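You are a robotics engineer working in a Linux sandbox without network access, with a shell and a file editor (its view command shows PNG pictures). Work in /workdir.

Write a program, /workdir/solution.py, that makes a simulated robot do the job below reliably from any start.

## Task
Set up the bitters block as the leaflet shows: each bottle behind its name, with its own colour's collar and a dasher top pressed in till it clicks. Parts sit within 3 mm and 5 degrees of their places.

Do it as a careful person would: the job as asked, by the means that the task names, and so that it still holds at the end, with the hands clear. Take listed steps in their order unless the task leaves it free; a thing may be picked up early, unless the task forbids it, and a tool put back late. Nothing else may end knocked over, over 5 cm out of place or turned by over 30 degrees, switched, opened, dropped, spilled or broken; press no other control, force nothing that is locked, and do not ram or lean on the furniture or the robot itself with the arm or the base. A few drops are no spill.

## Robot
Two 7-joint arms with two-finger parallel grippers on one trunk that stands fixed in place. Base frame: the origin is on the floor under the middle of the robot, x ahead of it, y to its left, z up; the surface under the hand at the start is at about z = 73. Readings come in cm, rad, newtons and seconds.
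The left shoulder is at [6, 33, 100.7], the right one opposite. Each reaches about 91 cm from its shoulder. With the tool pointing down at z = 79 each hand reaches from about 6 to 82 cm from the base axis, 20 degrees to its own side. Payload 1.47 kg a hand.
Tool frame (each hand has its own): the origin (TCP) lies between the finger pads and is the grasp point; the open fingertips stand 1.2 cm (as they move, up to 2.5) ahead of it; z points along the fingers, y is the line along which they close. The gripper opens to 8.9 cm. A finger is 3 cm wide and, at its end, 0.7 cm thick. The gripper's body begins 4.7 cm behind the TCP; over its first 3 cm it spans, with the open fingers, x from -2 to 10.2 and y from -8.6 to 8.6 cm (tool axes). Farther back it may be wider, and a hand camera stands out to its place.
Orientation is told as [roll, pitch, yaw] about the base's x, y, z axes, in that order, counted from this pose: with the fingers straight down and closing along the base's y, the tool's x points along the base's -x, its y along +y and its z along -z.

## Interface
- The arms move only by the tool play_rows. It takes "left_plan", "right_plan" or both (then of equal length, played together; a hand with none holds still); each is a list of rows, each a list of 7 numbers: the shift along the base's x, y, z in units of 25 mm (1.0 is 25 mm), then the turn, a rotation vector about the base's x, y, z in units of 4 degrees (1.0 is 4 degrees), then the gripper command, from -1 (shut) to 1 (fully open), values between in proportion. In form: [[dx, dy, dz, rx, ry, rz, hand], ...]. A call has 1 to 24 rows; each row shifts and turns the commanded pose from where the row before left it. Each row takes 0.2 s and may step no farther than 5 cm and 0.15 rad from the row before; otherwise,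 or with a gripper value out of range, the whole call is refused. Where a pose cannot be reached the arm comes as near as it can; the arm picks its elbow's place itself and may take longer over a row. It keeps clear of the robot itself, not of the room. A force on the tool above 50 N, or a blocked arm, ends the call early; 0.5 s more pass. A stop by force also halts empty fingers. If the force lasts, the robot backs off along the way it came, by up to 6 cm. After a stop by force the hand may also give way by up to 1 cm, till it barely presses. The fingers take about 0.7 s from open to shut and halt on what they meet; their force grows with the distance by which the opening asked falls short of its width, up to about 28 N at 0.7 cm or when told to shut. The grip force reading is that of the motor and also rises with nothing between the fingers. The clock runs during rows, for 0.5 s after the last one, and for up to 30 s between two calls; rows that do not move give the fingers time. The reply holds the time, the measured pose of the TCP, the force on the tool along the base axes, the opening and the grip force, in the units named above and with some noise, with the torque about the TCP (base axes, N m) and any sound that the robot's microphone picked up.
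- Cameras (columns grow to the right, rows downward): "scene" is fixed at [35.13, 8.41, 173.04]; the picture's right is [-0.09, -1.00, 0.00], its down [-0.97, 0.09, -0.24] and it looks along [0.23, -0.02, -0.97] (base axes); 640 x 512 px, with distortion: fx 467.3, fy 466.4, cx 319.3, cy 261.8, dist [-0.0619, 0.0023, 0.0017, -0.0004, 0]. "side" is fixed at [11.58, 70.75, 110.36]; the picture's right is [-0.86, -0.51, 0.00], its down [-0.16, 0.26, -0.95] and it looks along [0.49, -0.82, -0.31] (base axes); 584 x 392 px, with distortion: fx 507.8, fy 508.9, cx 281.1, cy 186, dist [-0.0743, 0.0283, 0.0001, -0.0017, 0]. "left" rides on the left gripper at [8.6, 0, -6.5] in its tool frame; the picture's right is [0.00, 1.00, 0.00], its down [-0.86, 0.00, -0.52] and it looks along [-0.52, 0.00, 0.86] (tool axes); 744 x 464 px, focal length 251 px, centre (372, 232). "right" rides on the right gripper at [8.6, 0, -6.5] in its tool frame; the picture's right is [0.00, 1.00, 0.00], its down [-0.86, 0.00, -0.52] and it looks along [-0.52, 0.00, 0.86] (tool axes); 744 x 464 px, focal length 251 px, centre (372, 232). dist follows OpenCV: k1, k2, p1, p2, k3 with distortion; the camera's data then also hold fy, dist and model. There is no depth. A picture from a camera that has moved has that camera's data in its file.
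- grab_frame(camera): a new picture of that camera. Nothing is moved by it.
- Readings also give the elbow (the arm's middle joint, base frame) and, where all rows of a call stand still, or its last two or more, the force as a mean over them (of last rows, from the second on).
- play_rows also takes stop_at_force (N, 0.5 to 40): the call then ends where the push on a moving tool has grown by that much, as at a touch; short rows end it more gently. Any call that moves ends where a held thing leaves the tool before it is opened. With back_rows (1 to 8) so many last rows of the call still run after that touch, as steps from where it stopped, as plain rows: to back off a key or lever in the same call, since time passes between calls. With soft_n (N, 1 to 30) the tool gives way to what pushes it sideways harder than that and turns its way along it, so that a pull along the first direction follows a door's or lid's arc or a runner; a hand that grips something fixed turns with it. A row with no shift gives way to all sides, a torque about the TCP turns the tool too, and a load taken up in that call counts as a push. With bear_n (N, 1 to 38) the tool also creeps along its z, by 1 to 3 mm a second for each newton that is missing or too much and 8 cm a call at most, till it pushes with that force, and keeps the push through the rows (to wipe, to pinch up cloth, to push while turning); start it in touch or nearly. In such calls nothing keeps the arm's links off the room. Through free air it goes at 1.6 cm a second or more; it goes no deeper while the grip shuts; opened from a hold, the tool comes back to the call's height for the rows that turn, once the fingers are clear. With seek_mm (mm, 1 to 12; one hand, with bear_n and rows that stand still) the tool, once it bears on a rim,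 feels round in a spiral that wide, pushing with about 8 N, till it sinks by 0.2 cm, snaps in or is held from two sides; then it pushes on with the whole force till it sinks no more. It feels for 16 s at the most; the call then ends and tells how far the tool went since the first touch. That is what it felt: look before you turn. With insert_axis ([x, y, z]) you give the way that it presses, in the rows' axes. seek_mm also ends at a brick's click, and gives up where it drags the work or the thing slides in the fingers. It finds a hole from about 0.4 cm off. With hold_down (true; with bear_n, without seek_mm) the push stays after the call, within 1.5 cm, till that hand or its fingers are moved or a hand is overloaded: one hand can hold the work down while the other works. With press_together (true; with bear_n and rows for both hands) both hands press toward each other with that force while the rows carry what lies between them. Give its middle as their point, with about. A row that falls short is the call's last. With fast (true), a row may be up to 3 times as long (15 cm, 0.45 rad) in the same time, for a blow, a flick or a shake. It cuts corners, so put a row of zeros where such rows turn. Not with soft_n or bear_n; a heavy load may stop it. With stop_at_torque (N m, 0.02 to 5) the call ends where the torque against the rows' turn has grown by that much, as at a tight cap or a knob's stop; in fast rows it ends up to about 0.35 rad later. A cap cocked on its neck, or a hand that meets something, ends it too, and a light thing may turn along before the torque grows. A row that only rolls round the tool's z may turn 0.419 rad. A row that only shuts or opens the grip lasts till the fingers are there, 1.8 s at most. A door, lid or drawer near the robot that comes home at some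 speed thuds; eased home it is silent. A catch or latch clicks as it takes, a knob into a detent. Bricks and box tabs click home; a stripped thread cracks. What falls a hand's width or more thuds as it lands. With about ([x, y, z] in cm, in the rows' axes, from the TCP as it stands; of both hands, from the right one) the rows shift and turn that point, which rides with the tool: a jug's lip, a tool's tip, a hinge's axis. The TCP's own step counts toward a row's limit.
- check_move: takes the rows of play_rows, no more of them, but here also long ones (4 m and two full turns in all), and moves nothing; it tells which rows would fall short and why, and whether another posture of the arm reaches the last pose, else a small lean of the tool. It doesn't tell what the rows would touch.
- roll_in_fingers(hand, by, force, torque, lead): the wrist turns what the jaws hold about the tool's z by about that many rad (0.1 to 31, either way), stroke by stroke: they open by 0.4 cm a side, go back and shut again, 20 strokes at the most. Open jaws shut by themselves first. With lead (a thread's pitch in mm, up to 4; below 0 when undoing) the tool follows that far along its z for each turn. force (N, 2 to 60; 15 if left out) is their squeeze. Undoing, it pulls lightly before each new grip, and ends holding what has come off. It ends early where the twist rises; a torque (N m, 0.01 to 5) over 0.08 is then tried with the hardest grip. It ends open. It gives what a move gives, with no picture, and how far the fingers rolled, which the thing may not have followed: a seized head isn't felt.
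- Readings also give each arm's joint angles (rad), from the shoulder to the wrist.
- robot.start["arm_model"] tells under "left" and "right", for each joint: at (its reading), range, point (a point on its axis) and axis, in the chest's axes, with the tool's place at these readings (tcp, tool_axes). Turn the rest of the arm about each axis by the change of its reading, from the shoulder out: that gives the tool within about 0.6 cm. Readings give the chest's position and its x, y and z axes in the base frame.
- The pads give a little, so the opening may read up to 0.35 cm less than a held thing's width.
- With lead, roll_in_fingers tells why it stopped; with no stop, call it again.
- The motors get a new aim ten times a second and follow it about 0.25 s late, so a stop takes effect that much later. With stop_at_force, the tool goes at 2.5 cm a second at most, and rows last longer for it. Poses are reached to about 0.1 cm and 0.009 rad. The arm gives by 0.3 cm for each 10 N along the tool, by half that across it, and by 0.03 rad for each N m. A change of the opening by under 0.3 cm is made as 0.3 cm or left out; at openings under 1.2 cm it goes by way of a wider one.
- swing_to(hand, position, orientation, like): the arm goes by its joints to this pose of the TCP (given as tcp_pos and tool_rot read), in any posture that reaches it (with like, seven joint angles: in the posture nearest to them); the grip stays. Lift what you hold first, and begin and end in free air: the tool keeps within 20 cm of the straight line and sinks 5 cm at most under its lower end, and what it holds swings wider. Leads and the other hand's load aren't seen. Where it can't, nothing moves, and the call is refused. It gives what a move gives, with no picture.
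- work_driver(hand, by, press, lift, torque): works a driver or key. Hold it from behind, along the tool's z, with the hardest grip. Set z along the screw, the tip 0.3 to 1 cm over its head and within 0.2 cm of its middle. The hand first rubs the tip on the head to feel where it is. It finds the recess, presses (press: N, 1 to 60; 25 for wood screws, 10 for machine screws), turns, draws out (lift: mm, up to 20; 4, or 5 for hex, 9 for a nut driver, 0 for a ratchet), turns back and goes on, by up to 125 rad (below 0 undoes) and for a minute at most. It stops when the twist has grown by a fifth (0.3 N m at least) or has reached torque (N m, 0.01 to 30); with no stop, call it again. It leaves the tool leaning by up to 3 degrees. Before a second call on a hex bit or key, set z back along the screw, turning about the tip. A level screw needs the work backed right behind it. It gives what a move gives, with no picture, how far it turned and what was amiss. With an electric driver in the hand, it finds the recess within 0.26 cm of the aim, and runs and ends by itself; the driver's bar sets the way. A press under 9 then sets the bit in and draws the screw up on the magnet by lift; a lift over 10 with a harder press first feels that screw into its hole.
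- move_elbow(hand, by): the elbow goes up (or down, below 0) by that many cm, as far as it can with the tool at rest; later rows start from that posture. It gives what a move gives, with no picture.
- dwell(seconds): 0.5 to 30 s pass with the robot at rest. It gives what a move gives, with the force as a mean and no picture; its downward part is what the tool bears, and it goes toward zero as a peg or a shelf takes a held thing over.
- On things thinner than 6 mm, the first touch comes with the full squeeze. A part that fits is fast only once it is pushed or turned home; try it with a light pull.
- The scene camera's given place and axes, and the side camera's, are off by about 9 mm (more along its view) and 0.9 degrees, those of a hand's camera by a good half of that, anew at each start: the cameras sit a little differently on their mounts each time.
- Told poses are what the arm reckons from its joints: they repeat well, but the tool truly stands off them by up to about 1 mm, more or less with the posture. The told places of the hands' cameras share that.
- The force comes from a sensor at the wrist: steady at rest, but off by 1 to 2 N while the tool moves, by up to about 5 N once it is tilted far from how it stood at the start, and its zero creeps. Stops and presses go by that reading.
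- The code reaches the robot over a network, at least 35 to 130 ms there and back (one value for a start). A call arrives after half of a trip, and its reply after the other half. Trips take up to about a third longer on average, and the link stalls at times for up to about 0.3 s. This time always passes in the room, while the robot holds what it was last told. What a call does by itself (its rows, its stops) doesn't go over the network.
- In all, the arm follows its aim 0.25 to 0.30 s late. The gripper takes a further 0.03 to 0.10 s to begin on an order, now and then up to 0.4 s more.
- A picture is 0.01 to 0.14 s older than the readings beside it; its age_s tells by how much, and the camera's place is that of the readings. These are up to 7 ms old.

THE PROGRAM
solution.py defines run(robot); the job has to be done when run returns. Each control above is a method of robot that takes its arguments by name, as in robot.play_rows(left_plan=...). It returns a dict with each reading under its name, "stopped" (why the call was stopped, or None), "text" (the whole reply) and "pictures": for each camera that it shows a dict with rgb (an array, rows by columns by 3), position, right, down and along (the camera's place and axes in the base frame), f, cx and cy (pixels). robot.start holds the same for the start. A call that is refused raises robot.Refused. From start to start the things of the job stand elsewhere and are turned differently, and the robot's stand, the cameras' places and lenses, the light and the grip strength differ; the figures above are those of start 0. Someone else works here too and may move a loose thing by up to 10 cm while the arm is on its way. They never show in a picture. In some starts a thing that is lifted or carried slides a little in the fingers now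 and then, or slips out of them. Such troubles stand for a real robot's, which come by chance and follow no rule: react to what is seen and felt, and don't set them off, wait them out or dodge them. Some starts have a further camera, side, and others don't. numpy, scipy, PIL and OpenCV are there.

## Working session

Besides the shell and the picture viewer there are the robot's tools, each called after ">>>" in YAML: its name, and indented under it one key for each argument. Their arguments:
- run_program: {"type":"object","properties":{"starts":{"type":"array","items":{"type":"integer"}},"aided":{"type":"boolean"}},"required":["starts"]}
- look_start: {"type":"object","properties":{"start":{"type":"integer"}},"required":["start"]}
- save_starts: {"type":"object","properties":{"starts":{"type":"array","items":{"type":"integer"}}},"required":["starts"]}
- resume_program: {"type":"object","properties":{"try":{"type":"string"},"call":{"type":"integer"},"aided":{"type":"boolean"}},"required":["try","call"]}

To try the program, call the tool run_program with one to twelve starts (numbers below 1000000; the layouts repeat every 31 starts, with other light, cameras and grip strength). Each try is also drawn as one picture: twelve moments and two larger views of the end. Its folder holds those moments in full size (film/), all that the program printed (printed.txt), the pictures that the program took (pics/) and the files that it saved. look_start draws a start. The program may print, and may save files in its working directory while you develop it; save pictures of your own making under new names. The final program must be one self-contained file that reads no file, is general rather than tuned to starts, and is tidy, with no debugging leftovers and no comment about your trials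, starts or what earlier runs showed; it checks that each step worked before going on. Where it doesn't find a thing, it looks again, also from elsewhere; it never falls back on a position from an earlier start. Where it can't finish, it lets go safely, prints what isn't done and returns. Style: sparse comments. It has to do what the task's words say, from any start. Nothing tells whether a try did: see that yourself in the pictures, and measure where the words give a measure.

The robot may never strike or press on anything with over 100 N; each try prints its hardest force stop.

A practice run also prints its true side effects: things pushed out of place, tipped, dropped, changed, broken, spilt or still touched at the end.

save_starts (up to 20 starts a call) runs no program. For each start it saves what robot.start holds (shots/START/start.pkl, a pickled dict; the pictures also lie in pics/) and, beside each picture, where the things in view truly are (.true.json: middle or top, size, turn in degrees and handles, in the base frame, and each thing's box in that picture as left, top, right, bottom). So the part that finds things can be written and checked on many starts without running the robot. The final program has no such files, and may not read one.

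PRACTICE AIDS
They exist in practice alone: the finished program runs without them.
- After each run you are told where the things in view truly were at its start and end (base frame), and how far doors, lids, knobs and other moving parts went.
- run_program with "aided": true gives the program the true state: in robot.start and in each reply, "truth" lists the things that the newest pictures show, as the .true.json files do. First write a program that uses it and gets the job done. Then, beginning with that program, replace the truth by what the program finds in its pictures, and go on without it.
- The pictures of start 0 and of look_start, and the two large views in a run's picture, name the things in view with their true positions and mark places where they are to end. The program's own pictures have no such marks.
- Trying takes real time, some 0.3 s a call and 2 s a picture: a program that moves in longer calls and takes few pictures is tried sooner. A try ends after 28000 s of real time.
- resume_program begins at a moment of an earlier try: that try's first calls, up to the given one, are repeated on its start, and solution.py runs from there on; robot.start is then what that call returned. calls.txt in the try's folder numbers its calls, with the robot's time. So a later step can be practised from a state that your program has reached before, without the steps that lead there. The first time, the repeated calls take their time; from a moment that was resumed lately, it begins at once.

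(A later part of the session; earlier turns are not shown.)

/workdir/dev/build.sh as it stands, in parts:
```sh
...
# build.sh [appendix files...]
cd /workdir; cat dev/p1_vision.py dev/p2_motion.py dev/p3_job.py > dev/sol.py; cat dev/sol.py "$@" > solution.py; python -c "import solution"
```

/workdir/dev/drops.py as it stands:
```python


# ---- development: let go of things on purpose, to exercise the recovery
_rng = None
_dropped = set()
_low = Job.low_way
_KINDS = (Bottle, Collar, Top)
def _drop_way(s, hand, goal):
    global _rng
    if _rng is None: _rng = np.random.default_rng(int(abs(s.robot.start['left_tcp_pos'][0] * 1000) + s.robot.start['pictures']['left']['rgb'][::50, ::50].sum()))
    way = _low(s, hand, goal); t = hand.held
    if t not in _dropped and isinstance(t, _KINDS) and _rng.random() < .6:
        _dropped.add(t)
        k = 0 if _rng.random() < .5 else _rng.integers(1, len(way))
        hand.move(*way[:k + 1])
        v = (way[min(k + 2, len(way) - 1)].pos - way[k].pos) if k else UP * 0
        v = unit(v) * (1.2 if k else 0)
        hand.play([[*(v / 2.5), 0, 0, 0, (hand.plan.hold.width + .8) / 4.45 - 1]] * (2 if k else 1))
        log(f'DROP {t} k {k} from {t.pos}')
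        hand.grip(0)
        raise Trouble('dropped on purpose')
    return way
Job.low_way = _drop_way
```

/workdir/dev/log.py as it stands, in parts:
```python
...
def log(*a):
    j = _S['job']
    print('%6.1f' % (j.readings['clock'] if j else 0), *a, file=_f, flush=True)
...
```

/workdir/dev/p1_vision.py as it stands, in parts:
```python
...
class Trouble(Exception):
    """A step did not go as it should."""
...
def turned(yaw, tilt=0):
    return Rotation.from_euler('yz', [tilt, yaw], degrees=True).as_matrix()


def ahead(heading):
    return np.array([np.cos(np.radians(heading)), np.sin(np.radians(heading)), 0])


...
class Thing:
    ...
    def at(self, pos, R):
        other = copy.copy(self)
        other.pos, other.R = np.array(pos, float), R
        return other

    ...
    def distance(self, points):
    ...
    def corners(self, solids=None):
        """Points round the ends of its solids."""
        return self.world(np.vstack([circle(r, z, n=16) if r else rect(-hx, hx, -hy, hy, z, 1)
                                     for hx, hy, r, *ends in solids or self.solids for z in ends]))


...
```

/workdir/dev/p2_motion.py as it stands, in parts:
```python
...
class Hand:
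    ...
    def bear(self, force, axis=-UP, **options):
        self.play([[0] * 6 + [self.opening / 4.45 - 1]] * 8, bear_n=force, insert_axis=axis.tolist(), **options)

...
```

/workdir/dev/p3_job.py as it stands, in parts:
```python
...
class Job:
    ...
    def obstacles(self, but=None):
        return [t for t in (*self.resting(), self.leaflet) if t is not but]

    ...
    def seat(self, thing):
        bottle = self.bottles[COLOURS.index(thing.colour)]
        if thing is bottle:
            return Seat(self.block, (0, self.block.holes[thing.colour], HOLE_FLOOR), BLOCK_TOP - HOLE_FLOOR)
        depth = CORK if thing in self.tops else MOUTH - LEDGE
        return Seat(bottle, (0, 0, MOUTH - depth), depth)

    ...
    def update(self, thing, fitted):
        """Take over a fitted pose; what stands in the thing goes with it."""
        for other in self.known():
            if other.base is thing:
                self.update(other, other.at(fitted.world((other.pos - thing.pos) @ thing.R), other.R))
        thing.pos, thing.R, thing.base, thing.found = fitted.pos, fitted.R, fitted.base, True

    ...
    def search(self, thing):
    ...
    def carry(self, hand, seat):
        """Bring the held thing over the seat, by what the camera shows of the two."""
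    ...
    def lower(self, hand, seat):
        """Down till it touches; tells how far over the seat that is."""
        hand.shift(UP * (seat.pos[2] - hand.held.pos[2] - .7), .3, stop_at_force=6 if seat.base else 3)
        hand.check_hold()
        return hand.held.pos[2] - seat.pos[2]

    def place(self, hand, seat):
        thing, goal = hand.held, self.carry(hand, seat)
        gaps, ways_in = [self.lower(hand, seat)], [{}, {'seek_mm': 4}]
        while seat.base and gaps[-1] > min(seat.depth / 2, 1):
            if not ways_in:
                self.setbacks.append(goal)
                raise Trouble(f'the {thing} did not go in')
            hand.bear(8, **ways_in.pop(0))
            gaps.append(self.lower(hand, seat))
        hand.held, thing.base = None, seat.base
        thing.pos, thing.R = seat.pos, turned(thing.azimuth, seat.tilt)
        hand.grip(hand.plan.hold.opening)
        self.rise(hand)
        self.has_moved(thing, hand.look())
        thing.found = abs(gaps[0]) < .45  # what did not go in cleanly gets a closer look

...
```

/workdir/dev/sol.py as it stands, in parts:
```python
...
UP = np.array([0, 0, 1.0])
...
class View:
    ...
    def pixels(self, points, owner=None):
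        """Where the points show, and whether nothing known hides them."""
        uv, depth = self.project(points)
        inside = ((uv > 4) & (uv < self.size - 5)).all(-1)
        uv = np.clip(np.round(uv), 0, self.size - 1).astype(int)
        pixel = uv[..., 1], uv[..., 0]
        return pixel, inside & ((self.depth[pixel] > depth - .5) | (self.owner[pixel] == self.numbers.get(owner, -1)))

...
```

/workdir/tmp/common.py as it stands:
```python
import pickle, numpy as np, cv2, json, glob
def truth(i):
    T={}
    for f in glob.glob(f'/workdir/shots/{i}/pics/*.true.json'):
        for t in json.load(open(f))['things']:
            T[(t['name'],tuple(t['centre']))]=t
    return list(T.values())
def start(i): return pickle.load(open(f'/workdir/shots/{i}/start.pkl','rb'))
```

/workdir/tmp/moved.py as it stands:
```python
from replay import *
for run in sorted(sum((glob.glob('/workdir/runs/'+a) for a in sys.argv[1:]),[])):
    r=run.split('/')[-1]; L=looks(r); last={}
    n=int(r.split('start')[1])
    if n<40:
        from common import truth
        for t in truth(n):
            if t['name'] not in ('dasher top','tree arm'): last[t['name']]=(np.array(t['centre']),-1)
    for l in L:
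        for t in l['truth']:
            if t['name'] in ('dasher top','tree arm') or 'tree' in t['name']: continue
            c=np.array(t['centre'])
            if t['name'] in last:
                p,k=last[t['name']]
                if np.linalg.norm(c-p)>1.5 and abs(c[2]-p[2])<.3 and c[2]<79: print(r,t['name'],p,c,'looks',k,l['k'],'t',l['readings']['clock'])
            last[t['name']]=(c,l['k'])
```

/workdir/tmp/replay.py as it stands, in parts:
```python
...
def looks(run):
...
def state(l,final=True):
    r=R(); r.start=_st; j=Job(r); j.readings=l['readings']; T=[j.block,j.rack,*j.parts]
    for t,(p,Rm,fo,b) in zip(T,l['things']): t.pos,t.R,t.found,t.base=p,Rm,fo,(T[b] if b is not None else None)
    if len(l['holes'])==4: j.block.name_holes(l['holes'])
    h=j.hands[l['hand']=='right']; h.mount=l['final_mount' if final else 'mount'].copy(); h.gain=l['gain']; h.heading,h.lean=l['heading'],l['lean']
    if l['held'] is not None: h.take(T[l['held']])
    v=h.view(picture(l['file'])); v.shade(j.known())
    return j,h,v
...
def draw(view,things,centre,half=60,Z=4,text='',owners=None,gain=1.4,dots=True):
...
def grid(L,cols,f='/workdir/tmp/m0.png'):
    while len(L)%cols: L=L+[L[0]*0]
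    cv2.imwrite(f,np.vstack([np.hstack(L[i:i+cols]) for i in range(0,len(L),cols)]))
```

```bash
cd /workdir; cat > tmp/sum.sh <<'E'
#!/bin/bash
for d in /workdir/runs/$1_start*; do echo -n "${d##*_start}: "; 
awk '/ lowered /{g=$3+0; if (g>.3||g<-.3) printf "gap%.1f@%d ", g, $1} /SEARCH/{printf "search-%s-%s ", $3, $4} /DROP/{printf "DROP-%s-%s ", $3,$4} /SHIFT/{printf "SHIFT-%s-%s ", $3,$4} /pressed False/{printf "pressF "} /picked False/{printf "pickF "} /swin/{printf "swing "} /REFUSED/{printf "REFUSED "} /Traceback/{printf "CRASH "} /bear_n.: 38/{printf "p38 "} END{print $1}' $d/log.txt; done
E
chmod +x tmp/sum.sh; tmp/sum.sh 016; grep -B22 -A3 -m1 TROUBLE runs/016_start26/log.txt | cut -c1-250; grep -B8 -A3 -m1 TROUBLE runs/016_start18/log.txt | cut -c1-250
```

```text
0: swing swing swing search-blue-top swing gap2.1@132 search-orange-bottle swing gap2.1@194 search-blue-bottle swing swing swing 489.4
16: swing swing swing gap2.1@97 search-red-bottle swing swing gap2.2@193 search-blue-bottle swing swing swing swing swing swing 485.5
18: swing swing search-blue-top swing gap2.2@152 search-orange-bottle swing swing swing swing swing swing swing swing swing swing search-blue-top swing 554.6
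21: swing swing gap2.0@92 search-red-bottle swing gap2.1@129 search-orange-bottle swing gap2.0@188 search-blue-bottle swing swing swing swing swing gap0.3@448 swing 469.0
22: swing swing swing swing swing gap2.1@98 search-red-bottle swing swing swing swing swing swing swing 456.4
24: swing swing swing gap2.2@97 search-red-bottle swing gap2.7@240 search-orange-collar swing swing swing swing 478.6
25: swing swing swing swing gap2.2@100 search-red-bottle swing gap1.6@157 gap1.6@160 gap-0.8@180 search-green-bottle gap2.1@209 search-blue-bottle swing swing swing swing swing swing 501.4
26: swing swing swing gap2.2@95 search-red-bottle swing swing gap2.3@162 search-green-bottle swing gap2.8@246 gap2.7@250 gap2.7@268 swing swing gap0.4@360 swing swing gap0.4@410 gap0.4@447 swing 506.0
27: swing swing swing swing gap2.4@97 search-red-bottle swing gap2.2@150 search-green-bottle swing swing swing pickF swing pickF swing swing swing 472.1
28: swing swing swing swing swing gap2.1@176 search-blue-bottle swing swing swing swing swing swing gap0.4@419 swing swing gap0.3@467 487.7
29: swing swing gap0.4@92 gap2.1@142 search-green-bottle swing swing swing gap0.4@445 swing 469.1
30: swing swing swing gap2.2@118 search-orange-bottle swing gap2.0@151 search-green-bottle gap2.1@188 search-blue-bottle swing swing swing gap1.4@341 gap1.4@345 search-red-top swing gap0.3@448 swing 511.1
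 232.1   look k=35
 232.1  sight orange collar 0.51 [48.54 18.03 73.  ] None q ([0.88, 0.81], 2) err [-0.06  0.03  0.05] tilt 0/0 (0.0s)
 232.1  sight orange collar 0.53 [48.54 18.03 73.  ] None q ([0.87, 0.83], 2) err [-0.06  0.03  0.05] tilt 0/0 (0.0s)
 232.1   #129 play r 7 {'stop_at_force': 4} [48.52 18.06 76.06] F [-0.2 -0.3  0.3] w 4.45 j [ 0.5  0.8  0.4  1.6  0.   0.5 -0.8] 
 234.4   #130 play r 1  [48.54 18.05 76.07] F [-0.3 -0.4  0.4] w 3.15 j [ 0.5  0.8  0.4  1.6  0.   0.5 -0.8] 
 236.0  picked True [-1.08  0.    2.88] (12.6s)
 236.0  way z [80, 80, 80, 80, 80, 80, 84, 89, 92] via [55.66  6.76] lean 20 (0.7s)
 236.0   #131 play r 24  [62.7  -4.51 92.01] F [-0.3 -0.3  0.2] w 3.15 j [ 0.5  0.4 -0.   1.8  0.1  0.6 -0.1] 
 242.1   #132 play r 1  [62.8  -4.52 92.09] F [-0.4 -0.4  0.2] w 3.15 j [ 0.5  0.4 -0.   1.8  0.1  0.6 -0.1] 
 242.9   look k=36
 242.9  in hand [-1.07 -0.08  2.84] axis [ 0.35 -0.   -0.94] q ([0.99, 0.99, 0.99, 0.98], 15) err [-0.06  0.13  0.  ] tilt 0/0 (0.1s)
 242.9  sight block 0.59 [66.02 -6.23 73.  ] None q ([0.89], 1) err [-0.08  0.17  0.  ] tilt 0/0 (0.0s)
 242.9  sight orange bottle 0.14 [66.07 -2.43 74.4 ] block q ([0.39], 1) err [-0.03  0.37  0.  ] tilt 0/0 (0.0s)
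 242.9   #134 play r 4  [66.13 -2.45 89.92] F [-0.2 -0.4  0.4] w 3.15 j [ 0.5  0.5 -0.1  1.7  0.1  0.6 -0.1] 
 244.7   #135 play r 16 {'stop_at_force': 6} [66.22 -2.4  88.85] F [-0.2 -0.4  0.6] w 3.15 j [ 0.5  0.5 -0.1  1.7  0.1  0.6 -0.1] {'stopped': 'row 7 (right hand): touch'}
 246.7  lowered 2.81 [0.09 0.11 2.81] heading 30 lean 21 (4.4s)
 246.7   #136 play r 8 {'bear_n': 8, 'insert_axis': [-0.0, -0.0, -1.0]} [66.24 -2.38 88.85] F [-1.5 -1.4  8.3] w 3.15 j [ 0.5  0.5 -0.1  1.7  0.1  0.6 -0.1] 
 248.9   #137 play r 12 {'stop_at_force': 6} [66.24 -2.46 88.78] F [-0.4 -0.3  0.4] w 3.15 j [ 0.5  0.5 -0.1  1.7  0.1  0.6 -0.1] {'stopped': 'row 4 (right hand): touch'}
 250.3  lowered 2.74 [0.13 0.06 2.74] heading 30 lean 21 (3.0s)
 250.3   #138 play r 8 {'bear_n': 8, 'insert_axis': [-0.0, -0.0, -1.0], 'seek_mm': 4} [66.28 -2.37 88.76] F [-0.6 -0.5  8.4] w 3.15 j [ 0.5  0.5 -0.1  1.7  0.1  0.6 -0.1] {'the right tool went since the first touch': '[0.0, 0.1, -0.01]'}
 267.6   #139 play r 12 {'stop_at_force': 6} [66.39 -2.35 88.75] F [-0.5 -0.3  0.3] w 3.15 j [ 0.5  0.5 -0.1  1.7  0.1  0.6 -0.1] {'stopped': 'row 4 (right hand): touch'}
 268.9  lowered 2.71 [0.32 0.16 2.71] heading 30 lean 21 (3.5s)
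 268.9 TROUBLE attempt the orange collar did not go in
 268.9   #140 play r 4  [66.39 -2.37 92.29] F [-0.5 -0.2  0.3] w 3.15 j [ 0.5  0.5 -0.1  1.6  0.1  0.6 -0.1] 
 270.3  way z [92, 92, 92, 92, 92, 92, 92, 92, 92] via [64.38 -1.94] lean 21 (0.8s)
 270.3   #141 play r 10  [62.37 -1.44 92.15] F [-0.4 -0.5  0.3] w 3.15 j [ 0.9  0.5 -0.4  1.6 -0.1  0.8  0.9] 
 484.5  sight blue top 0.27 [57.36 -3.41 73.51] None q ([0.66, 0.57], 2) err [-0.   -0.08 -0.07] tilt 67/65 (0.0s)
 484.5  sight blue top 0.25 [57.33 -3.2  73.27] None q ([0.67, 0.5], 2) err [-0.02 -0.08  0.04] tilt 56/65 (0.0s)
 484.5   #263 play r 1  [55.53  0.23 80.16] F [0.5 0.2 0.1] w 2.04 j [ 0.4  0.6  0.2  1.7 -0.1  0.8 -1.4] 
 485.5   #264 play r 8 {'stop_at_force': 4} [55.55  0.19 76.6 ] F [ 0.6  0.2 -0.1] w 2.04 j [ 0.4  0.7  0.2  1.7 -0.1  0.8 -1.4] 
 487.8   #265 play r 1  [55.54  0.21 76.62] F [0.6 0.2 0.3] w 0.84 j [ 0.4  0.7  0.2  1.7 -0.1  0.8 -1.4] 
 488.8  picked True [-4.31 -0.01  2.75] (18.4s)
 488.8  way z [80, 80, 80, 80, 80, 80, 80, 80, 78] via [52.75  1.62] lean 5 (0.9s)
 488.8   #266 play r 24  [54.49  0.75 80.55] F [ 0.4  0.1 -0.1] w 0.0 j [ 0.4  0.6  0.2  1.8 -0.   0.8 -1.1] {'stopped': 'row 9 (right hand): the held thing left the tool'}
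 491.9 TROUBLE attempt the blue top is not in the fingers
 491.9   #267 play r 1  [54.49  0.75 80.54] F [0.4 0.2 0.1] w 2.0 j [ 0.4  0.6  0.2  1.8 -0.   0.8 -1.1] 
 492.9   #268 play r 5  [54.48  0.74 93.06] F [0.5 0.3 0. ] w 2.0 j [ 0.4  0.4  0.2  1.6 -0.   1.1 -1.1] 
 494.5 SEARCH blue top
```

```bash
cd /workdir; cat > tmp/mis.py <<'E'
import re,glob,sys,numpy as np
np.set_printoptions(precision=2,suppress=True,linewidth=200)
def vec(s): return np.array([float(x) for x in s.split()])
for run in sys.argv[1:]:
    R={'bottle':[],'collar':[],'top':[]}
    for f in sorted(glob.glob(f'/workdir/runs/{run}_start*/log.txt')):
        kind=hand=base=None; t0=0
        for line in open(f):
            if 'TROUBLE' in line and run=='015': break
            m=re.search(r'PLAN \w+ (\w+) to .* (left|right)',line)
            if m: kind=m[1]
            m=re.search(r'in hand .* err \[(.*?)\]',line)
            if m: hand=vec(m[1]); base=None
            m=re.search(r'sight (block|\w+ bottle) .* err \[(.*?)\]',line)
            if m and hand is not None: base=vec(m[2])
            m=re.search(r'lowered (?:True |False |\S+ )\[(.*?)\] heading (\S+)',line)
            if m and hand is not None and base is not None:
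                off=vec(m[1]); a=np.radians(float(m[2])); T=np.array([[np.cos(a),np.sin(a)],[-np.sin(a),np.cos(a)]])
                R[kind].append((*T@(base-hand)[:2],*T@off[:2],*T@base[:2],*T@hand[:2],off[2])); hand=None
    for k,r in R.items():
        r=np.array(r); stuck=r[:,8]>1; tot=np.linalg.norm(r[:,:2]+r[:,2:4],axis=1)
        print(run,k,len(r),'stuck',stuck.sum(),'mean (ahead,left): net',r[:,:2].mean(0),'sd',r[:,:2].std(0),'| arm',r[:,2:4].mean(0),r[:,2:4].std(0),'| base',r[:,4:6].mean(0),r[:,4:6].std(0),'| hand',r[:,6:8].mean(0),r[:,6:8].std(0))
        print('    total stuck',np.sort(tot[stuck]),'clean pct',np.percentile(tot[~stuck],[50,90,100]))
E
python tmp/mis.py 015 016
```

```text
015 bottle 44 stuck 13 mean (ahead,left): net [0.02 0.03] sd [0.11 0.06] | arm [ 0.04 -0.01] [0.05 0.04] | base [0.03 0.02] [0.07 0.09] | hand [ 0.01 -0.01] [0.12 0.07]
    total stuck [0.05 0.05 0.06 0.07 0.07 0.07 0.09 0.1  0.11 0.13 0.14 0.19 0.31] clean pct [0.13 0.18 0.24]
015 collar 35 stuck 1 mean (ahead,left): net [-0.03  0.02] sd [0.05 0.04] | arm [0.05 0.  ] [0.03 0.05] | base [-0.03 -0.  ] [0.07 0.08] | hand [ 0.   -0.02] [0.07 0.07]
    total stuck [0.13] clean pct [0.08 0.12 0.19]
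015 top 15 stuck 1 mean (ahead,left): net [0.04 0.01] sd [0.07 0.05] | arm [ 0.03 -0.  ] [0.04 0.02] | base [ 0.   -0.02] [0.06 0.06] | hand [-0.03 -0.03] [0.05 0.06]
    total stuck [0.28] clean pct [0.08 0.13 0.23]
016 bottle 48 stuck 22 mean (ahead,left): net [0.06 0.01] sd [0.07 0.07] | arm [ 0.02 -0.  ] [0.05 0.04] | base [0.01 0.01] [0.08 0.09] | hand [-0.05  0.  ] [0.08 0.06]
    total stuck [0.01 0.03 0.06 0.06 0.07 0.08 0.09 0.09 0.09 0.09 0.12 0.13 0.15 0.15 0.15 0.15 0.16 0.16 0.17 0.2  0.2  0.25] clean pct [0.11 0.17 0.25]
016 collar 49 stuck 2 mean (ahead,left): net [-0.03  0.01] sd [0.07 0.07] | arm [ 0.05 -0.  ] [0.03 0.05] | base [-0.04 -0.01] [0.09 0.09] | hand [-0.01 -0.02] [0.08 0.07]
    total stuck [0.16 0.37] clean pct [0.08 0.15 0.2 ]
016 top 48 stuck 1 mean (ahead,left): net [ 0.03 -0.02] sd [0.09 0.07] | arm [0.05 0.01] [0.04 0.03] | base [-0.02 -0.02] [0.08 0.08] | hand [-0.05  0.  ] [0.09 0.06]
    total stuck [0.36] clean pct [0.11 0.19 0.22]
```

```bash
cd /workdir; python - <<'E'
def sub(f,a,b):
    s=open(f).read(); assert s.count(a)==1,(f,a,s.count(a)); open(f,'w').write(s.replace(a,b))
p1,p2,p3='dev/p1_vision.py','dev/p2_motion.py','dev/p3_job.py'
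s=open(p3).read()
a=s.index("    def place(self"); b=s.index("        hand.held, thing.base = None, seat.base")
s=s[:a]+'''    def place(self, hand, seat):
        thing, goal = hand.held, self.carry(hand, seat)
        gap, ways_in = self.lower(hand, seat), [{}, {'seek_mm': 4}]
        while seat.base and gap > min(seat.depth / 2, 1):
            if not ways_in:
                self.setbacks.append(goal)
                raise Trouble(f'the {thing} did not go in')
            hand.bear(8, **ways_in.pop(0))
            gap = self.lower(hand, seat)
'''+s[b:]
open(p3,'w').write(s)
sub(p3,"thing.found = abs(gaps[0]) < .45  #","thing.found = bool(ways_in) and abs(gap) < .45  #")
sub('dev/drops.py',"_rng.random() < .6:","_rng.random() < .35:")
sub('tmp/sum.sh','/swin/{printf "swing "} ','')
sub('tmp/sum.sh','if (g>.3||g<-.3)','if ((g>.45&&(g<1.95||g>2.3))||g<-.45)')
E
cat > dev/shifts.py <<'E'


# ---- development: spoil what the program believes, as if someone had moved the thing
_rng2 = np.random.default_rng(); _shifted = set()
def _shift(s, t):
    while t.base: t = t.base
    for _ in range(50):
        d = ahead(_rng2.uniform(0, 360)) * _rng2.uniform(2, 10)
        new = t.at(t.pos + d, turned(_rng2.uniform(-15, 15)) @ t.R)
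        if t not in s.parts or min(o.distance(new.corners()).min() for o in s.obstacles(t)) > 1.5:
            log(f'SHIFT {t} - {d}'); return s.update(t, new)
_route, _carry = Job.route, Job.carry
def _r(s, t):
    if t not in _shifted and _rng2.random() < .4: _shift(s, t)
    _shifted.add(t); return _route(s, t)
def _c(s, h, seat):
    if seat.base and (h.held, 0) not in _shifted and _rng2.random() < .2: _shift(s, seat.base)
    _shifted.add((h.held, 0)); return _carry(s, h, seat)
Job.route, Job.carry = _r, _c
E
dev/build.sh dev/log.py dev/drops.py; rm -f log.txt looks.pkl; cd tmp; python moved.py 2>&1 | tail -5
```

```text
(no output)
```

>>> run_program:
  starts: [1,2,3,4,6,8,10,11]
  aided: true

```text
start 1: the program ran to its end; ended at 1045 s after 484 calls; force stops 0; side effects: none; picture: runs/017_start1/film.png
truly, at the start (base frame, cm): bitters block middle [70.3, -1.2, 75.0], turned -95.0 degrees; red dasher bottle middle [70.7, -21.2, 78.7], turned 94.0 degrees; red collar middle [56.6, 9.1, 73.6], turned -81.0 degrees; orange dasher bottle middle [77.6, 24.1, 78.7], turned -59.0 degrees; orange collar middle [49.3, 14.2, 73.6], turned -52.0 degrees; green dasher bottle middle [68.3, 21.9, 78.7], turned -45.0 degrees; green collar middle [56.8, 2.4, 73.6], turned -102.0 degrees; blue dasher bottle middle [79.5, -24.9, 78.7], turned 18.0 degrees; blue collar middle [55.4, 15.3, 73.6], turned -100.0 degrees; dasher top middle [57.7, -6.8, 75.7], turned -78.0 degrees; dasher top middle [58.7, -11.5, 75.7], turned -78.0 degrees; dasher top middle [59.7, -16.2, 75.7], turned -78.0 degrees; dasher top middle [60.7, -20.9, 75.7], turned -78.0 degrees; dasher drying rack middle [59.2, -13.9, 74.0], turned -78.0 degrees; tree arm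 middle [61.7, -38.3, 73.8], turned -88.0 degrees
truly, at the end (base frame, cm): bitters block middle [70.3, -1.2, 75.0], turned -95.0 degrees; red dasher bottle middle [71.3, 9.8, 80.1], turned 139.0 degrees; red collar middle [71.3, 9.8, 83.6], turned -162.0 degrees; orange dasher bottle middle [70.7, 2.5, 80.1], turned -94.0 degrees; orange collar middle [70.7, 2.5, 83.6], turned -8.0 degrees; green dasher bottle middle [70.0, -4.9, 80.1], turned -22.0 degrees; green collar middle [70.0, -4.9, 83.6], turned -57.0 degrees; blue dasher bottle middle [69.4, -12.3, 80.1], turned 18.0 degrees; blue collar middle [69.4, -12.3, 83.6], turned -150.0 degrees; dasher top middle [71.3, 9.8, 86.5], turned -24.0 degrees; dasher top middle [70.7, 2.5, 86.5], turned -39.0 degrees; dasher top middle [70.0, -4.9, 86.5], turned -132.0 degrees; dasher top middle [60.8, -12.8, 77.1], turned -35.0 degrees; tree arm middle [59.9, -38.0, 73.8], turned -112.0 degrees; tree arm middle [61.4, -54.2, 73.8], turned -91.0 degrees; tree arm middle [70.1, -38.3, 73.8], turned -93.0 degrees
Trouble: dropped on purpose.
Trouble: dropped on purpose.
Trouble: dropped on purpose.
Trouble: dropped on purpose.
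Trouble: the blue top is no longer where it was.
Trouble: the blue top is no longer where it was.
Trouble: the blue top is no longer where it was.
Trouble: the blue top is not in the fingers.
Trouble: the blue top is no longer where it was.
Trouble: the blue top is out of reach.
Trouble: the blue top is out of reach.
Giving up: a step is left unfinished.
Not done: blue top.

start 2: the program ran to its end; ended at 662 s after 377 calls; force stops 0; side effects: none; picture: runs/017_start2/film.png
truly, at the start (base frame, cm): bitters block middle [66.6, -1.2, 75.0], turned -95.0 degrees; red dasher bottle middle [64.0, -25.3, 78.7], turned -111.0 degrees; red collar middle [48.1, 4.9, 73.6], turned -101.0 degrees; orange dasher bottle middle [71.9, 21.4, 78.7], turned -68.0 degrees; orange collar middle [50.0, 12.1, 73.6], turned -113.0 degrees; green dasher bottle middle [63.8, 21.8, 78.7], turned 122.0 degrees; green collar middle [57.5, 4.3, 73.6], turned 159.0 degrees; blue dasher bottle middle [80.2, -27.3, 78.7], turned 118.0 degrees; blue collar middle [49.7, 17.6, 73.6], turned -77.0 degrees; dasher top middle [48.3, -1.7, 75.7], turned -84.0 degrees; dasher top middle [48.8, -6.4, 75.7], turned -84.0 degrees; dasher top middle [49.4, -11.2, 75.7], turned -84.0 degrees; dasher top middle [49.9, -16.0, 75.7], turned -84.0 degrees; dasher drying rack middle [49.1, -8.8, 74.0], turned -84.0 degrees; tree arm middle [56.7, -38.3, 73.8], turned -88.0 degrees; tree arm middle [65.1, -38.3, 73.8], turned -93.0 degrees
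truly, at the end (base frame, cm): bitters block middle [66.6, -1.2, 75.0], turned -95.0 degrees; red dasher bottle middle [67.7, 9.9, 80.1], turned -142.0 degrees; red collar middle [67.7, 9.8, 83.6], turned -24.0 degrees; orange dasher bottle middle [67.0, 2.5, 80.1], turned -18.0 degrees; orange collar middle [66.9, 2.5, 83.6], turned -122.0 degrees; green dasher bottle middle [66.3, -4.9, 80.1], turned 141.0 degrees; green collar middle [66.3, -4.9, 83.6], turned -97.0 degrees; blue dasher bottle middle [65.6, -12.3, 80.1], turned -166.0 degrees; blue collar middle [65.6, -12.3, 83.6], turned -123.0 degrees; dasher top middle [67.7, 9.9, 86.5], turned -144.0 degrees; dasher top middle [61.4, 3.1, 74.2], turned -36.0 degrees; dasher top middle [66.3, -4.9, 86.5], turned 141.0 degrees; dasher top middle [65.6, -12.3, 86.5], turned -9.0 degrees; tree arm middle [56.7, -38.3, 73.8], turned -88.0 degrees; tree arm middle [56.4, -54.2, 73.8], turned -91.0 degrees; tree arm middle [65.1, -38.3, 73.8], turned -93.0 degrees
Trouble: dropped on purpose.
Trouble: the orange bottle did not go in.
Trouble: dropped on purpose.
Trouble: dropped on purpose.
Trouble: dropped on purpose.
Trouble: dropped on purpose.
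Trouble: the orange collar did not go in.
Trouble: dropped on purpose.
Trouble: the orange top is out of reach.
Trouble: dropped on purpose.
Trouble: the orange top is out of reach.
Giving up: a step is left unfinished.
Not done: orange top.

start 3: the program ran to its end; ended at 686 s after 394 calls; force stops 0; side effects: none; picture: runs/017_start3/film.png
truly, at the start (base frame, cm): bitters block middle [63.9, 2.7, 75.0], turned -106.0 degrees; red dasher bottle middle [59.0, -23.0, 78.7], turned -88.0 degrees; red collar middle [56.3, 22.7, 73.6], turned -72.0 degrees; orange dasher bottle middle [68.6, 29.2, 78.7], turned 145.0 degrees; orange collar middle [47.5, 27.8, 73.6], turned 34.0 degrees; green dasher bottle middle [60.7, 31.4, 78.7], turned -72.0 degrees; green collar middle [48.7, 14.5, 73.6], turned -83.0 degrees; blue dasher bottle middle [66.5, -21.0, 78.7], turned 2.0 degrees; blue collar middle [54.3, 28.4, 73.6], turned -81.0 degrees; dasher top middle [41.4, 11.3, 75.7], turned -90.0 degrees; dasher top middle [41.4, 6.5, 75.7], turned -90.0 degrees; dasher top middle [41.4, 1.7, 75.7], turned -90.0 degrees; dasher top middle [41.4, -3.1, 75.7], turned -90.0 degrees; dasher drying rack middle [41.4, 4.1, 74.0], turned -90.0 degrees; tree arm middle [51.7, -33.4, 73.8], turned -88.0 degrees
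truly, at the end (base frame, cm): bitters block middle [63.9, 2.7, 75.0], turned -106.0 degrees; red dasher bottle middle [66.9, 13.4, 80.1], turned -117.0 degrees; red collar middle [66.8, 13.3, 83.6], turned -117.0 degrees; orange dasher bottle middle [64.8, 6.2, 80.1], turned 129.0 degrees; orange collar middle [64.8, 6.2, 83.6], turned 93.0 degrees; green dasher bottle middle [62.9, -0.9, 80.1], turned -74.0 degrees; green collar middle [62.9, -0.9, 83.6], turned -93.0 degrees; blue dasher bottle middle [61.0, -8.0, 80.1], turned 24.0 degrees; blue collar middle [61.0, -7.9, 83.6], turned 174.0 degrees; dasher top middle [66.9, 13.4, 86.5], turned -32.0 degrees; dasher top middle [64.8, 6.2, 86.5], turned -17.0 degrees; dasher top middle [62.9, -0.9, 86.5], turned -18.0 degrees; dasher top middle [61.0, -8.0, 86.5], turned -88.0 degrees; tree arm middle [51.4, -49.2, 73.8], turned -91.0 degrees; tree arm middle [51.7, -33.4, 73.8], turned -88.0 degrees; tree arm middle [60.6, -49.2, 73.8], turned -87.0 degrees
Trouble: dropped on purpose.
Trouble: dropped on purpose.
Trouble: dropped on purpose.
Trouble: dropped on purpose.
Trouble: dropped on purpose.
Trouble: dropped on purpose.
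The bitters block is set up.

start 4: the program ran to its end; ended at 389 s after 163 calls; force stops 0; side effects: none; picture: runs/017_start4/film.png
truly, at the start (base frame, cm): bitters block middle [71.7, 9.3, 75.0], turned -86.0 degrees; red dasher bottle middle [63.3, -12.3, 78.7], turned -161.0 degrees; red collar middle [61.2, 29.2, 73.6], turned -94.0 degrees; orange dasher bottle middle [71.3, 31.2, 78.7], turned -93.0 degrees; orange collar middle [53.3, 36.0, 73.6], turned -93.0 degrees; green dasher bottle middle [63.8, 36.6, 78.7], turned 9.0 degrees; green collar middle [61.3, 2.7, 73.6], turned -112.0 degrees; blue dasher bottle middle [61.7, -5.1, 78.7], turned 4.0 degrees; blue collar middle [49.7, 24.5, 73.6], turned -99.0 degrees; dasher top middle [54.1, 1.7, 75.7], turned -115.0 degrees; dasher top middle [52.0, -2.7, 75.7], turned -115.0 degrees; dasher top middle [50.0, -7.0, 75.7], turned -115.0 degrees; dasher top middle [47.9, -11.3, 75.7], turned -115.0 degrees; dasher drying rack middle [51.0, -4.8, 74.0], turned -115.0 degrees; tree arm middle [56.7, -28.3, 73.8], turned -88.0 degrees; tree arm middle [65.1, -28.3, 73.8], turned -93.0 degrees
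truly, at the end (base frame, cm): bitters block middle [71.7, 9.3, 75.0], turned -86.0 degrees; red dasher bottle middle [70.9, 20.3, 80.1], turned 40.0 degrees; red collar middle [61.5, 29.5, 73.6], turned -101.0 degrees; orange dasher bottle middle [78.8, 12.3, 75.3], turned 176.0 degrees; orange collar middle [53.3, 36.0, 73.6], turned -93.0 degrees; green dasher bottle middle [72.0, 5.5, 80.1], turned -66.0 degrees; green collar middle [61.3, 2.7, 73.6], turned -112.0 degrees; blue dasher bottle middle [72.5, -1.8, 80.1], turned -26.0 degrees; blue collar middle [41.2, 24.1, 73.6], turned -69.0 degrees; dasher top middle [54.1, 1.7, 75.7], turned -115.0 degrees; dasher top middle [52.0, -2.7, 75.7], turned -115.0 degrees; dasher top middle [50.0, -7.0, 75.7], turned -115.0 degrees; dasher top middle [47.9, -11.3, 75.7], turned -115.0 degrees; tree arm middle [56.4, -44.2, 73.8], turned -91.0 degrees; tree arm middle [56.7, -28.3, 73.8], turned -88.0 degrees; tree arm middle [65.6, -44.1, 73.8], turned -87.0 degrees
Trouble: dropped on purpose.
Trouble: the red bottle is out of reach.
Trouble: the orange bottle did not go in.
Trouble: dropped on purpose.
Trouble: the orange bottle is out of reach.
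Trouble: dropped on purpose.
Trouble: the red bottle is no longer where it was.
Trouble: the orange bottle is out of reach.
Giving up: a step is left unfinished.
Not done: orange bottle, red collar, orange collar, green collar, blue collar, red top, orange top, green top, blue top.

start 6: the program ran to its end; ended at 941 s after 452 calls; force stops 0; side effects: none; picture: runs/017_start6/film.png
truly, at the start (base frame, cm): bitters block middle [64.7, 4.2, 75.0], turned -82.0 degrees; red dasher bottle middle [59.1, -17.2, 78.7], turned 104.0 degrees; red collar middle [45.4, 12.7, 73.6], turned -90.0 degrees; orange dasher bottle middle [74.0, 25.0, 78.7], turned -179.0 degrees; orange collar middle [39.1, 17.4, 73.6], turned 32.0 degrees; green dasher bottle middle [65.6, 29.0, 78.7], turned -55.0 degrees; green collar middle [52.9, 12.3, 73.6], turned -111.0 degrees; blue dasher bottle middle [67.5, -17.7, 78.7], turned -11.0 degrees; blue collar middle [39.0, 10.0, 73.6], turned -121.0 degrees; dasher top middle [41.8, 1.2, 75.7], turned -76.0 degrees; dasher top middle [42.9, -3.5, 75.7], turned -76.0 degrees; dasher top middle [44.1, -8.2, 75.7], turned -76.0 degrees; dasher top middle [45.3, -12.8, 75.7], turned -76.0 degrees; dasher drying rack middle [43.5, -5.8, 74.0], turned -76.0 degrees; tree arm middle [51.7, -33.4, 73.8], turned -88.0 degrees
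truly, at the end (base frame, cm): bitters block middle [64.8, 4.1, 75.0], turned -81.0 degrees; red dasher bottle middle [63.2, 15.1, 80.1], turned 165.0 degrees; red collar middle [63.2, 15.1, 83.6], turned -60.0 degrees; orange dasher bottle middle [64.3, 7.7, 80.1], turned -165.0 degrees; orange collar middle [64.3, 7.7, 83.6], turned 63.0 degrees; green dasher bottle middle [65.3, 0.4, 80.1], turned 46.0 degrees; green collar middle [65.3, 0.3, 83.6], turned 179.0 degrees; blue dasher bottle middle [66.5, -6.9, 80.1], turned 48.0 degrees; blue collar middle [66.6, -6.8, 83.6], turned -95.0 degrees; dasher top middle [63.2, 15.1, 86.5], turned -134.0 degrees; dasher top middle [46.6, -1.6, 75.1], turned -90.0 degrees; dasher top middle [64.3, 7.7, 86.5], turned -25.0 degrees; dasher top middle [66.5, -6.9, 86.5], turned 13.0 degrees; tree arm middle [51.4, -49.2, 73.8], turned -91.0 degrees; tree arm middle [51.7, -33.4, 73.8], turned -88.0 degrees; tree arm middle [60.6, -49.1, 73.8], turned -87.0 degrees
Trouble: the green bottle is not in the fingers.
Trouble: dropped on purpose.
Trouble: the orange top is out of reach.
Trouble: dropped on purpose.
Trouble: the green top is no longer where it was.
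Trouble: the green top is out of reach.
Trouble: dropped on purpose.
Trouble: the green top is out of reach.
Giving up: a step is left unfinished.
Not done: green top.

start 8: the program ran to its end; ended at 541 s after 334 calls; force stops 0; side effects: none; picture: runs/017_start8/film.png
truly, at the start (base frame, cm): bitters block middle [71.5, -5.7, 75.0], turned -69.0 degrees; red dasher bottle middle [63.8, -30.6, 78.7], turned 131.0 degrees; red collar middle [50.6, 4.7, 73.6], turned -108.0 degrees; orange dasher bottle middle [74.8, 20.2, 78.7], turned -33.0 degrees; orange collar middle [54.5, 18.4, 73.6], turned -141.0 degrees; green dasher bottle middle [62.9, 15.3, 78.7], turned -45.0 degrees; green collar middle [51.6, -0.8, 73.6], turned -72.0 degrees; blue dasher bottle middle [75.8, -30.6, 78.7], turned 11.0 degrees; blue collar middle [48.9, 10.3, 73.6], turned -92.0 degrees; dasher top middle [52.1, -9.7, 75.7], turned -116.0 degrees; dasher top middle [50.0, -14.0, 75.7], turned -116.0 degrees; dasher top middle [47.9, -18.3, 75.7], turned -116.0 degrees; dasher top middle [45.7, -22.6, 75.7], turned -116.0 degrees; dasher drying rack middle [48.9, -16.2, 74.0], turned -116.0 degrees; tree arm middle [56.7, -43.3, 73.8], turned -88.0 degrees; tree arm middle [65.1, -43.3, 73.8], turned -93.0 degrees
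truly, at the end (base frame, cm): bitters block middle [71.5, -5.7, 75.0], turned -69.0 degrees; red dasher bottle middle [67.6, 4.7, 80.1], turned 114.0 degrees; red collar middle [67.6, 4.6, 83.6], turned -171.0 degrees; orange dasher bottle middle [70.2, -2.3, 80.1], turned -47.0 degrees; orange collar middle [70.2, -2.3, 83.6], turned 175.0 degrees; green dasher bottle middle [72.8, -9.1, 80.1], turned -65.0 degrees; green collar middle [72.8, -9.1, 83.6], turned -149.0 degrees; blue dasher bottle middle [75.5, -16.1, 80.1], turned 18.0 degrees; blue collar middle [75.5, -16.1, 83.6], turned 176.0 degrees; dasher top middle [67.6, 4.7, 86.5], turned -179.0 degrees; dasher top middle [70.2, -2.3, 86.5], turned -176.0 degrees; dasher top middle [72.8, -9.1, 86.5], turned 160.0 degrees; dasher top middle [75.5, -16.1, 86.5], turned -178.0 degrees; tree arm middle [56.7, -43.3, 73.8], turned -88.0 degrees; tree arm middle [65.1, -43.3, 73.8], turned -93.0 degrees; tree arm middle [56.4, -59.2, 73.8], turned -91.0 degrees
Trouble: dropped on purpose.
Trouble: dropped on purpose.
Trouble: dropped on purpose.
The bitters block is set up.

start 10: the program ran to its end; ended at 739 s after 424 calls; force stops 0; side effects: none; picture: runs/017_start10/film.png
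truly, at the start (base frame, cm): bitters block middle [72.7, -1.3, 75.0], turned -86.0 degrees; red dasher bottle middle [61.9, -14.7, 78.7], turned -98.0 degrees; red collar middle [63.9, 15.7, 73.6], turned -74.0 degrees; orange dasher bottle middle [75.0, 25.5, 78.7], turned -74.0 degrees; orange collar middle [51.8, 24.1, 73.6], turned -93.0 degrees; green dasher bottle middle [61.8, 23.8, 78.7], turned 123.0 degrees; green collar middle [53.2, 7.0, 73.6], turned 164.0 degrees; blue dasher bottle middle [72.0, -26.4, 78.7], turned -50.0 degrees; blue collar middle [47.2, 8.0, 73.6], turned -57.0 degrees; dasher top middle [53.2, -6.0, 75.7], turned -99.0 degrees; dasher top middle [52.4, -10.8, 75.7], turned -99.0 degrees; dasher top middle [51.7, -15.5, 75.7], turned -99.0 degrees; dasher top middle [51.0, -20.3, 75.7], turned -99.0 degrees; dasher drying rack middle [52.1, -13.1, 74.0], turned -99.0 degrees; tree arm middle [56.7, -38.3, 73.8], turned -88.0 degrees; tree arm middle [65.1, -38.3, 73.8], turned -93.0 degrees
truly, at the end (base frame, cm): bitters block middle [72.8, -1.3, 75.0], turned -87.0 degrees; red dasher bottle middle [72.1, 9.8, 80.1], turned -83.0 degrees; red collar middle [72.1, 9.7, 83.6], turned 177.0 degrees; orange dasher bottle middle [72.6, 2.4, 80.1], turned -99.0 degrees; orange collar middle [72.7, 2.5, 83.6], turned -21.0 degrees; green dasher bottle middle [73.0, -5.0, 80.1], turned -70.0 degrees; green collar middle [73.0, -5.0, 83.6], turned -158.0 degrees; blue dasher bottle middle [73.5, -12.3, 80.1], turned -20.0 degrees; blue collar middle [73.5, -12.4, 83.6], turned -26.0 degrees; dasher top middle [72.1, 9.8, 86.5], turned -9.0 degrees; dasher top middle [72.6, 2.4, 86.5], turned -37.0 degrees; dasher top middle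 [73.0, -5.0, 86.5], turned -83.0 degrees; dasher top middle [73.5, -12.3, 86.5], turned -43.0 degrees; tree arm middle [56.7, -38.3, 73.8], turned -88.0 degrees; tree arm middle [56.4, -54.2, 73.8], turned -91.0 degrees; tree arm middle [65.1, -38.3, 73.8], turned -93.0 degrees
Trouble: dropped on purpose.
Trouble: dropped on purpose.
Trouble: dropped on purpose.
Trouble: dropped on purpose.
Trouble: dropped on purpose.
Trouble: dropped on purpose.
The bitters block is set up.

start 11: the program ran to its end; ended at 582 s after 344 calls; force stops 0; side effects: none; picture: runs/017_start11/film.png
truly, at the start (base frame, cm): bitters block middle [63.3, -3.2, 75.0], turned -90.0 degrees; red dasher bottle middle [58.9, -24.0, 78.7], turned -86.0 degrees; red collar middle [46.0, 8.8, 73.6], turned -96.0 degrees; orange dasher bottle middle [73.0, 21.0, 78.7], turned -77.0 degrees; orange collar middle [49.1, 24.2, 73.6], turned -68.0 degrees; green dasher bottle middle [63.6, 23.3, 78.7], turned -44.0 degrees; green collar middle [55.4, 6.7, 73.6], turned -88.0 degrees; blue dasher bottle middle [66.3, -27.8, 78.7], turned -15.0 degrees; blue collar middle [57.0, 16.3, 73.6], turned -114.0 degrees; dasher top middle [50.7, -7.1, 75.7], turned -109.0 degrees; dasher top middle [49.1, -11.7, 75.7], turned -109.0 degrees; dasher top middle [47.5, -16.2, 75.7], turned -109.0 degrees; dasher top middle [46.0, -20.7, 75.7], turned -109.0 degrees; dasher drying rack middle [48.3, -13.9, 74.0], turned -109.0 degrees; tree arm middle [51.7, -38.4, 73.8], turned -88.0 degrees; tree arm middle [60.1, -38.3, 73.8], turned -93.0 degrees
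truly, at the end (base frame, cm): bitters block middle [63.3, -3.2, 75.0], turned -90.0 degrees; red dasher bottle middle [63.4, 8.0, 80.1], turned -27.0 degrees; red collar middle [63.3, 8.0, 83.6], turned -134.0 degrees; orange dasher bottle middle [63.4, 0.5, 80.1], turned -120.0 degrees; orange collar middle [63.4, 0.5, 83.6], turned -54.0 degrees; green dasher bottle middle [63.4, -6.9, 80.1], turned -29.0 degrees; green collar middle [63.5, -6.8, 83.6], turned -88.0 degrees; blue dasher bottle middle [63.3, -14.2, 80.1], turned 60.0 degrees; blue collar middle [63.4, -14.3, 83.6], turned -48.0 degrees; dasher top middle [63.4, 8.0, 86.5], turned -171.0 degrees; dasher top middle [63.4, 0.5, 86.5], turned -165.0 degrees; dasher top middle [63.4, -6.9, 86.5], turned 174.0 degrees; dasher top middle [63.3, -14.2, 86.5], turned -47.0 degrees; tree arm middle [51.7, -38.4, 73.8], turned -88.0 degrees; tree arm middle [60.1, -38.3, 73.8], turned -93.0 degrees; tree arm middle [51.4, -54.2, 73.8], turned -91.0 degrees
Trouble: dropped on purpose.
Trouble: dropped on purpose.
Trouble: dropped on purpose.
Trouble: dropped on purpose.
The bitters block is set up.
```

```bash
cd /workdir; tmp/sum.sh 017; cd tmp; cat > d3.py <<'E'
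from replay import *
out=[]
for run,name,c in (('017_start1','dasher top',(60.8,-12.8,77.1)),('017_start2','dasher top',(61.4,3.1,74.2)),('017_start4','orange dasher bottle',(78.8,12.3,75.3)),('017_start6','dasher top',(46.6,-1.6,75.1))):
    L=[l for l in looks(run) if any(x['name']==name and np.linalg.norm(np.subtract(x['centre'],c))<.6 for x in l['truth'])]
    V=[]
    for l in L:
        j,h,v=state(l)
        if v.pixels(np.array([c])+UP*2.5)[1].all(): V.append((np.linalg.norm(v.pos-c),l['k'],l,j,v))
    V.sort(key=lambda x:x[:2])
    for d,k,l,j,v in V[:2]:
        x=[x for x in l['truth'] if x['name']==name and np.linalg.norm(np.subtract(x['centre'],c))<.6][0]
        half=60 if 'top' in name else 110
        out.append(draw(v,[],c,half,160/half,f'{run[4:]} k{k} tilt {x["tilt"]}',gain=1.1))
grid(out,4)
E
python d3.py; grep -h "sight.* top" ../runs/017_start*/log.txt | grep -o "tilt [0-9]*/[0-9]*" | cut -d/ -f2 | sort -n | uniq -c | tr '\n' ' '
```

```text
1: DROP-green-bottle search-green-bottle gap-0.6@203 search-green-bottle DROP-red-top search-red-top DROP-green-top search-green-top DROP-blue-top search-blue-top search-blue-top pickF search-blue-top search-blue-top search-blue-top search-blue-top 1037.8
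10: pickF DROP-orange-bottle search-orange-bottle DROP-green-bottle search-green-bottle DROP-orange-collar search-orange-collar DROP-green-collar search-green-collar DROP-green-top search-green-top gap0.5@607 search-green-top DROP-blue-top search-blue-top 735.7
11: gap2.3@90 DROP-orange-bottle search-orange-bottle DROP-blue-bottle search-blue-bottle DROP-red-collar search-red-collar DROP-green-top search-green-top 580.7
2: DROP-orange-bottle gap3.9@130 gap3.8@133 gap3.6@152 gap2.6@160 DROP-green-bottle search-green-bottle DROP-blue-bottle search-blue-bottle DROP-red-collar search-red-collar DROP-orange-collar search-orange-collar gap2.8@380 gap2.8@383 gap2.8@402 gap2.7@438 gap2.7@442 search-green-collar DROP-orange-top search-orange-top DROP-green-top search-green-top 658.7
3: DROP-orange-bottle search-orange-bottle gap2.5@149 gap2.5@153 search-orange-bottle DROP-blue-bottle search-blue-bottle DROP-orange-collar search-orange-collar DROP-green-collar search-green-collar pickF pickF DROP-orange-top search-orange-top DROP-blue-top search-blue-top 682.9
4: DROP-red-bottle search-red-bottle DROP-orange-bottle search-orange-bottle DROP-green-bottle search-green-bottle search-red-bottle 386.7
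6: search-green-bottle search-green-bottle DROP-orange-top search-orange-top DROP-green-top search-green-top pickF search-green-top DROP-blue-top search-blue-top 936.1
8: gap2.4@92 DROP-orange-bottle search-orange-bottle gap2.3@183 DROP-red-collar search-red-collar DROP-green-top search-green-top 539.9
    327 0       5 65       5 66      15 90 
```

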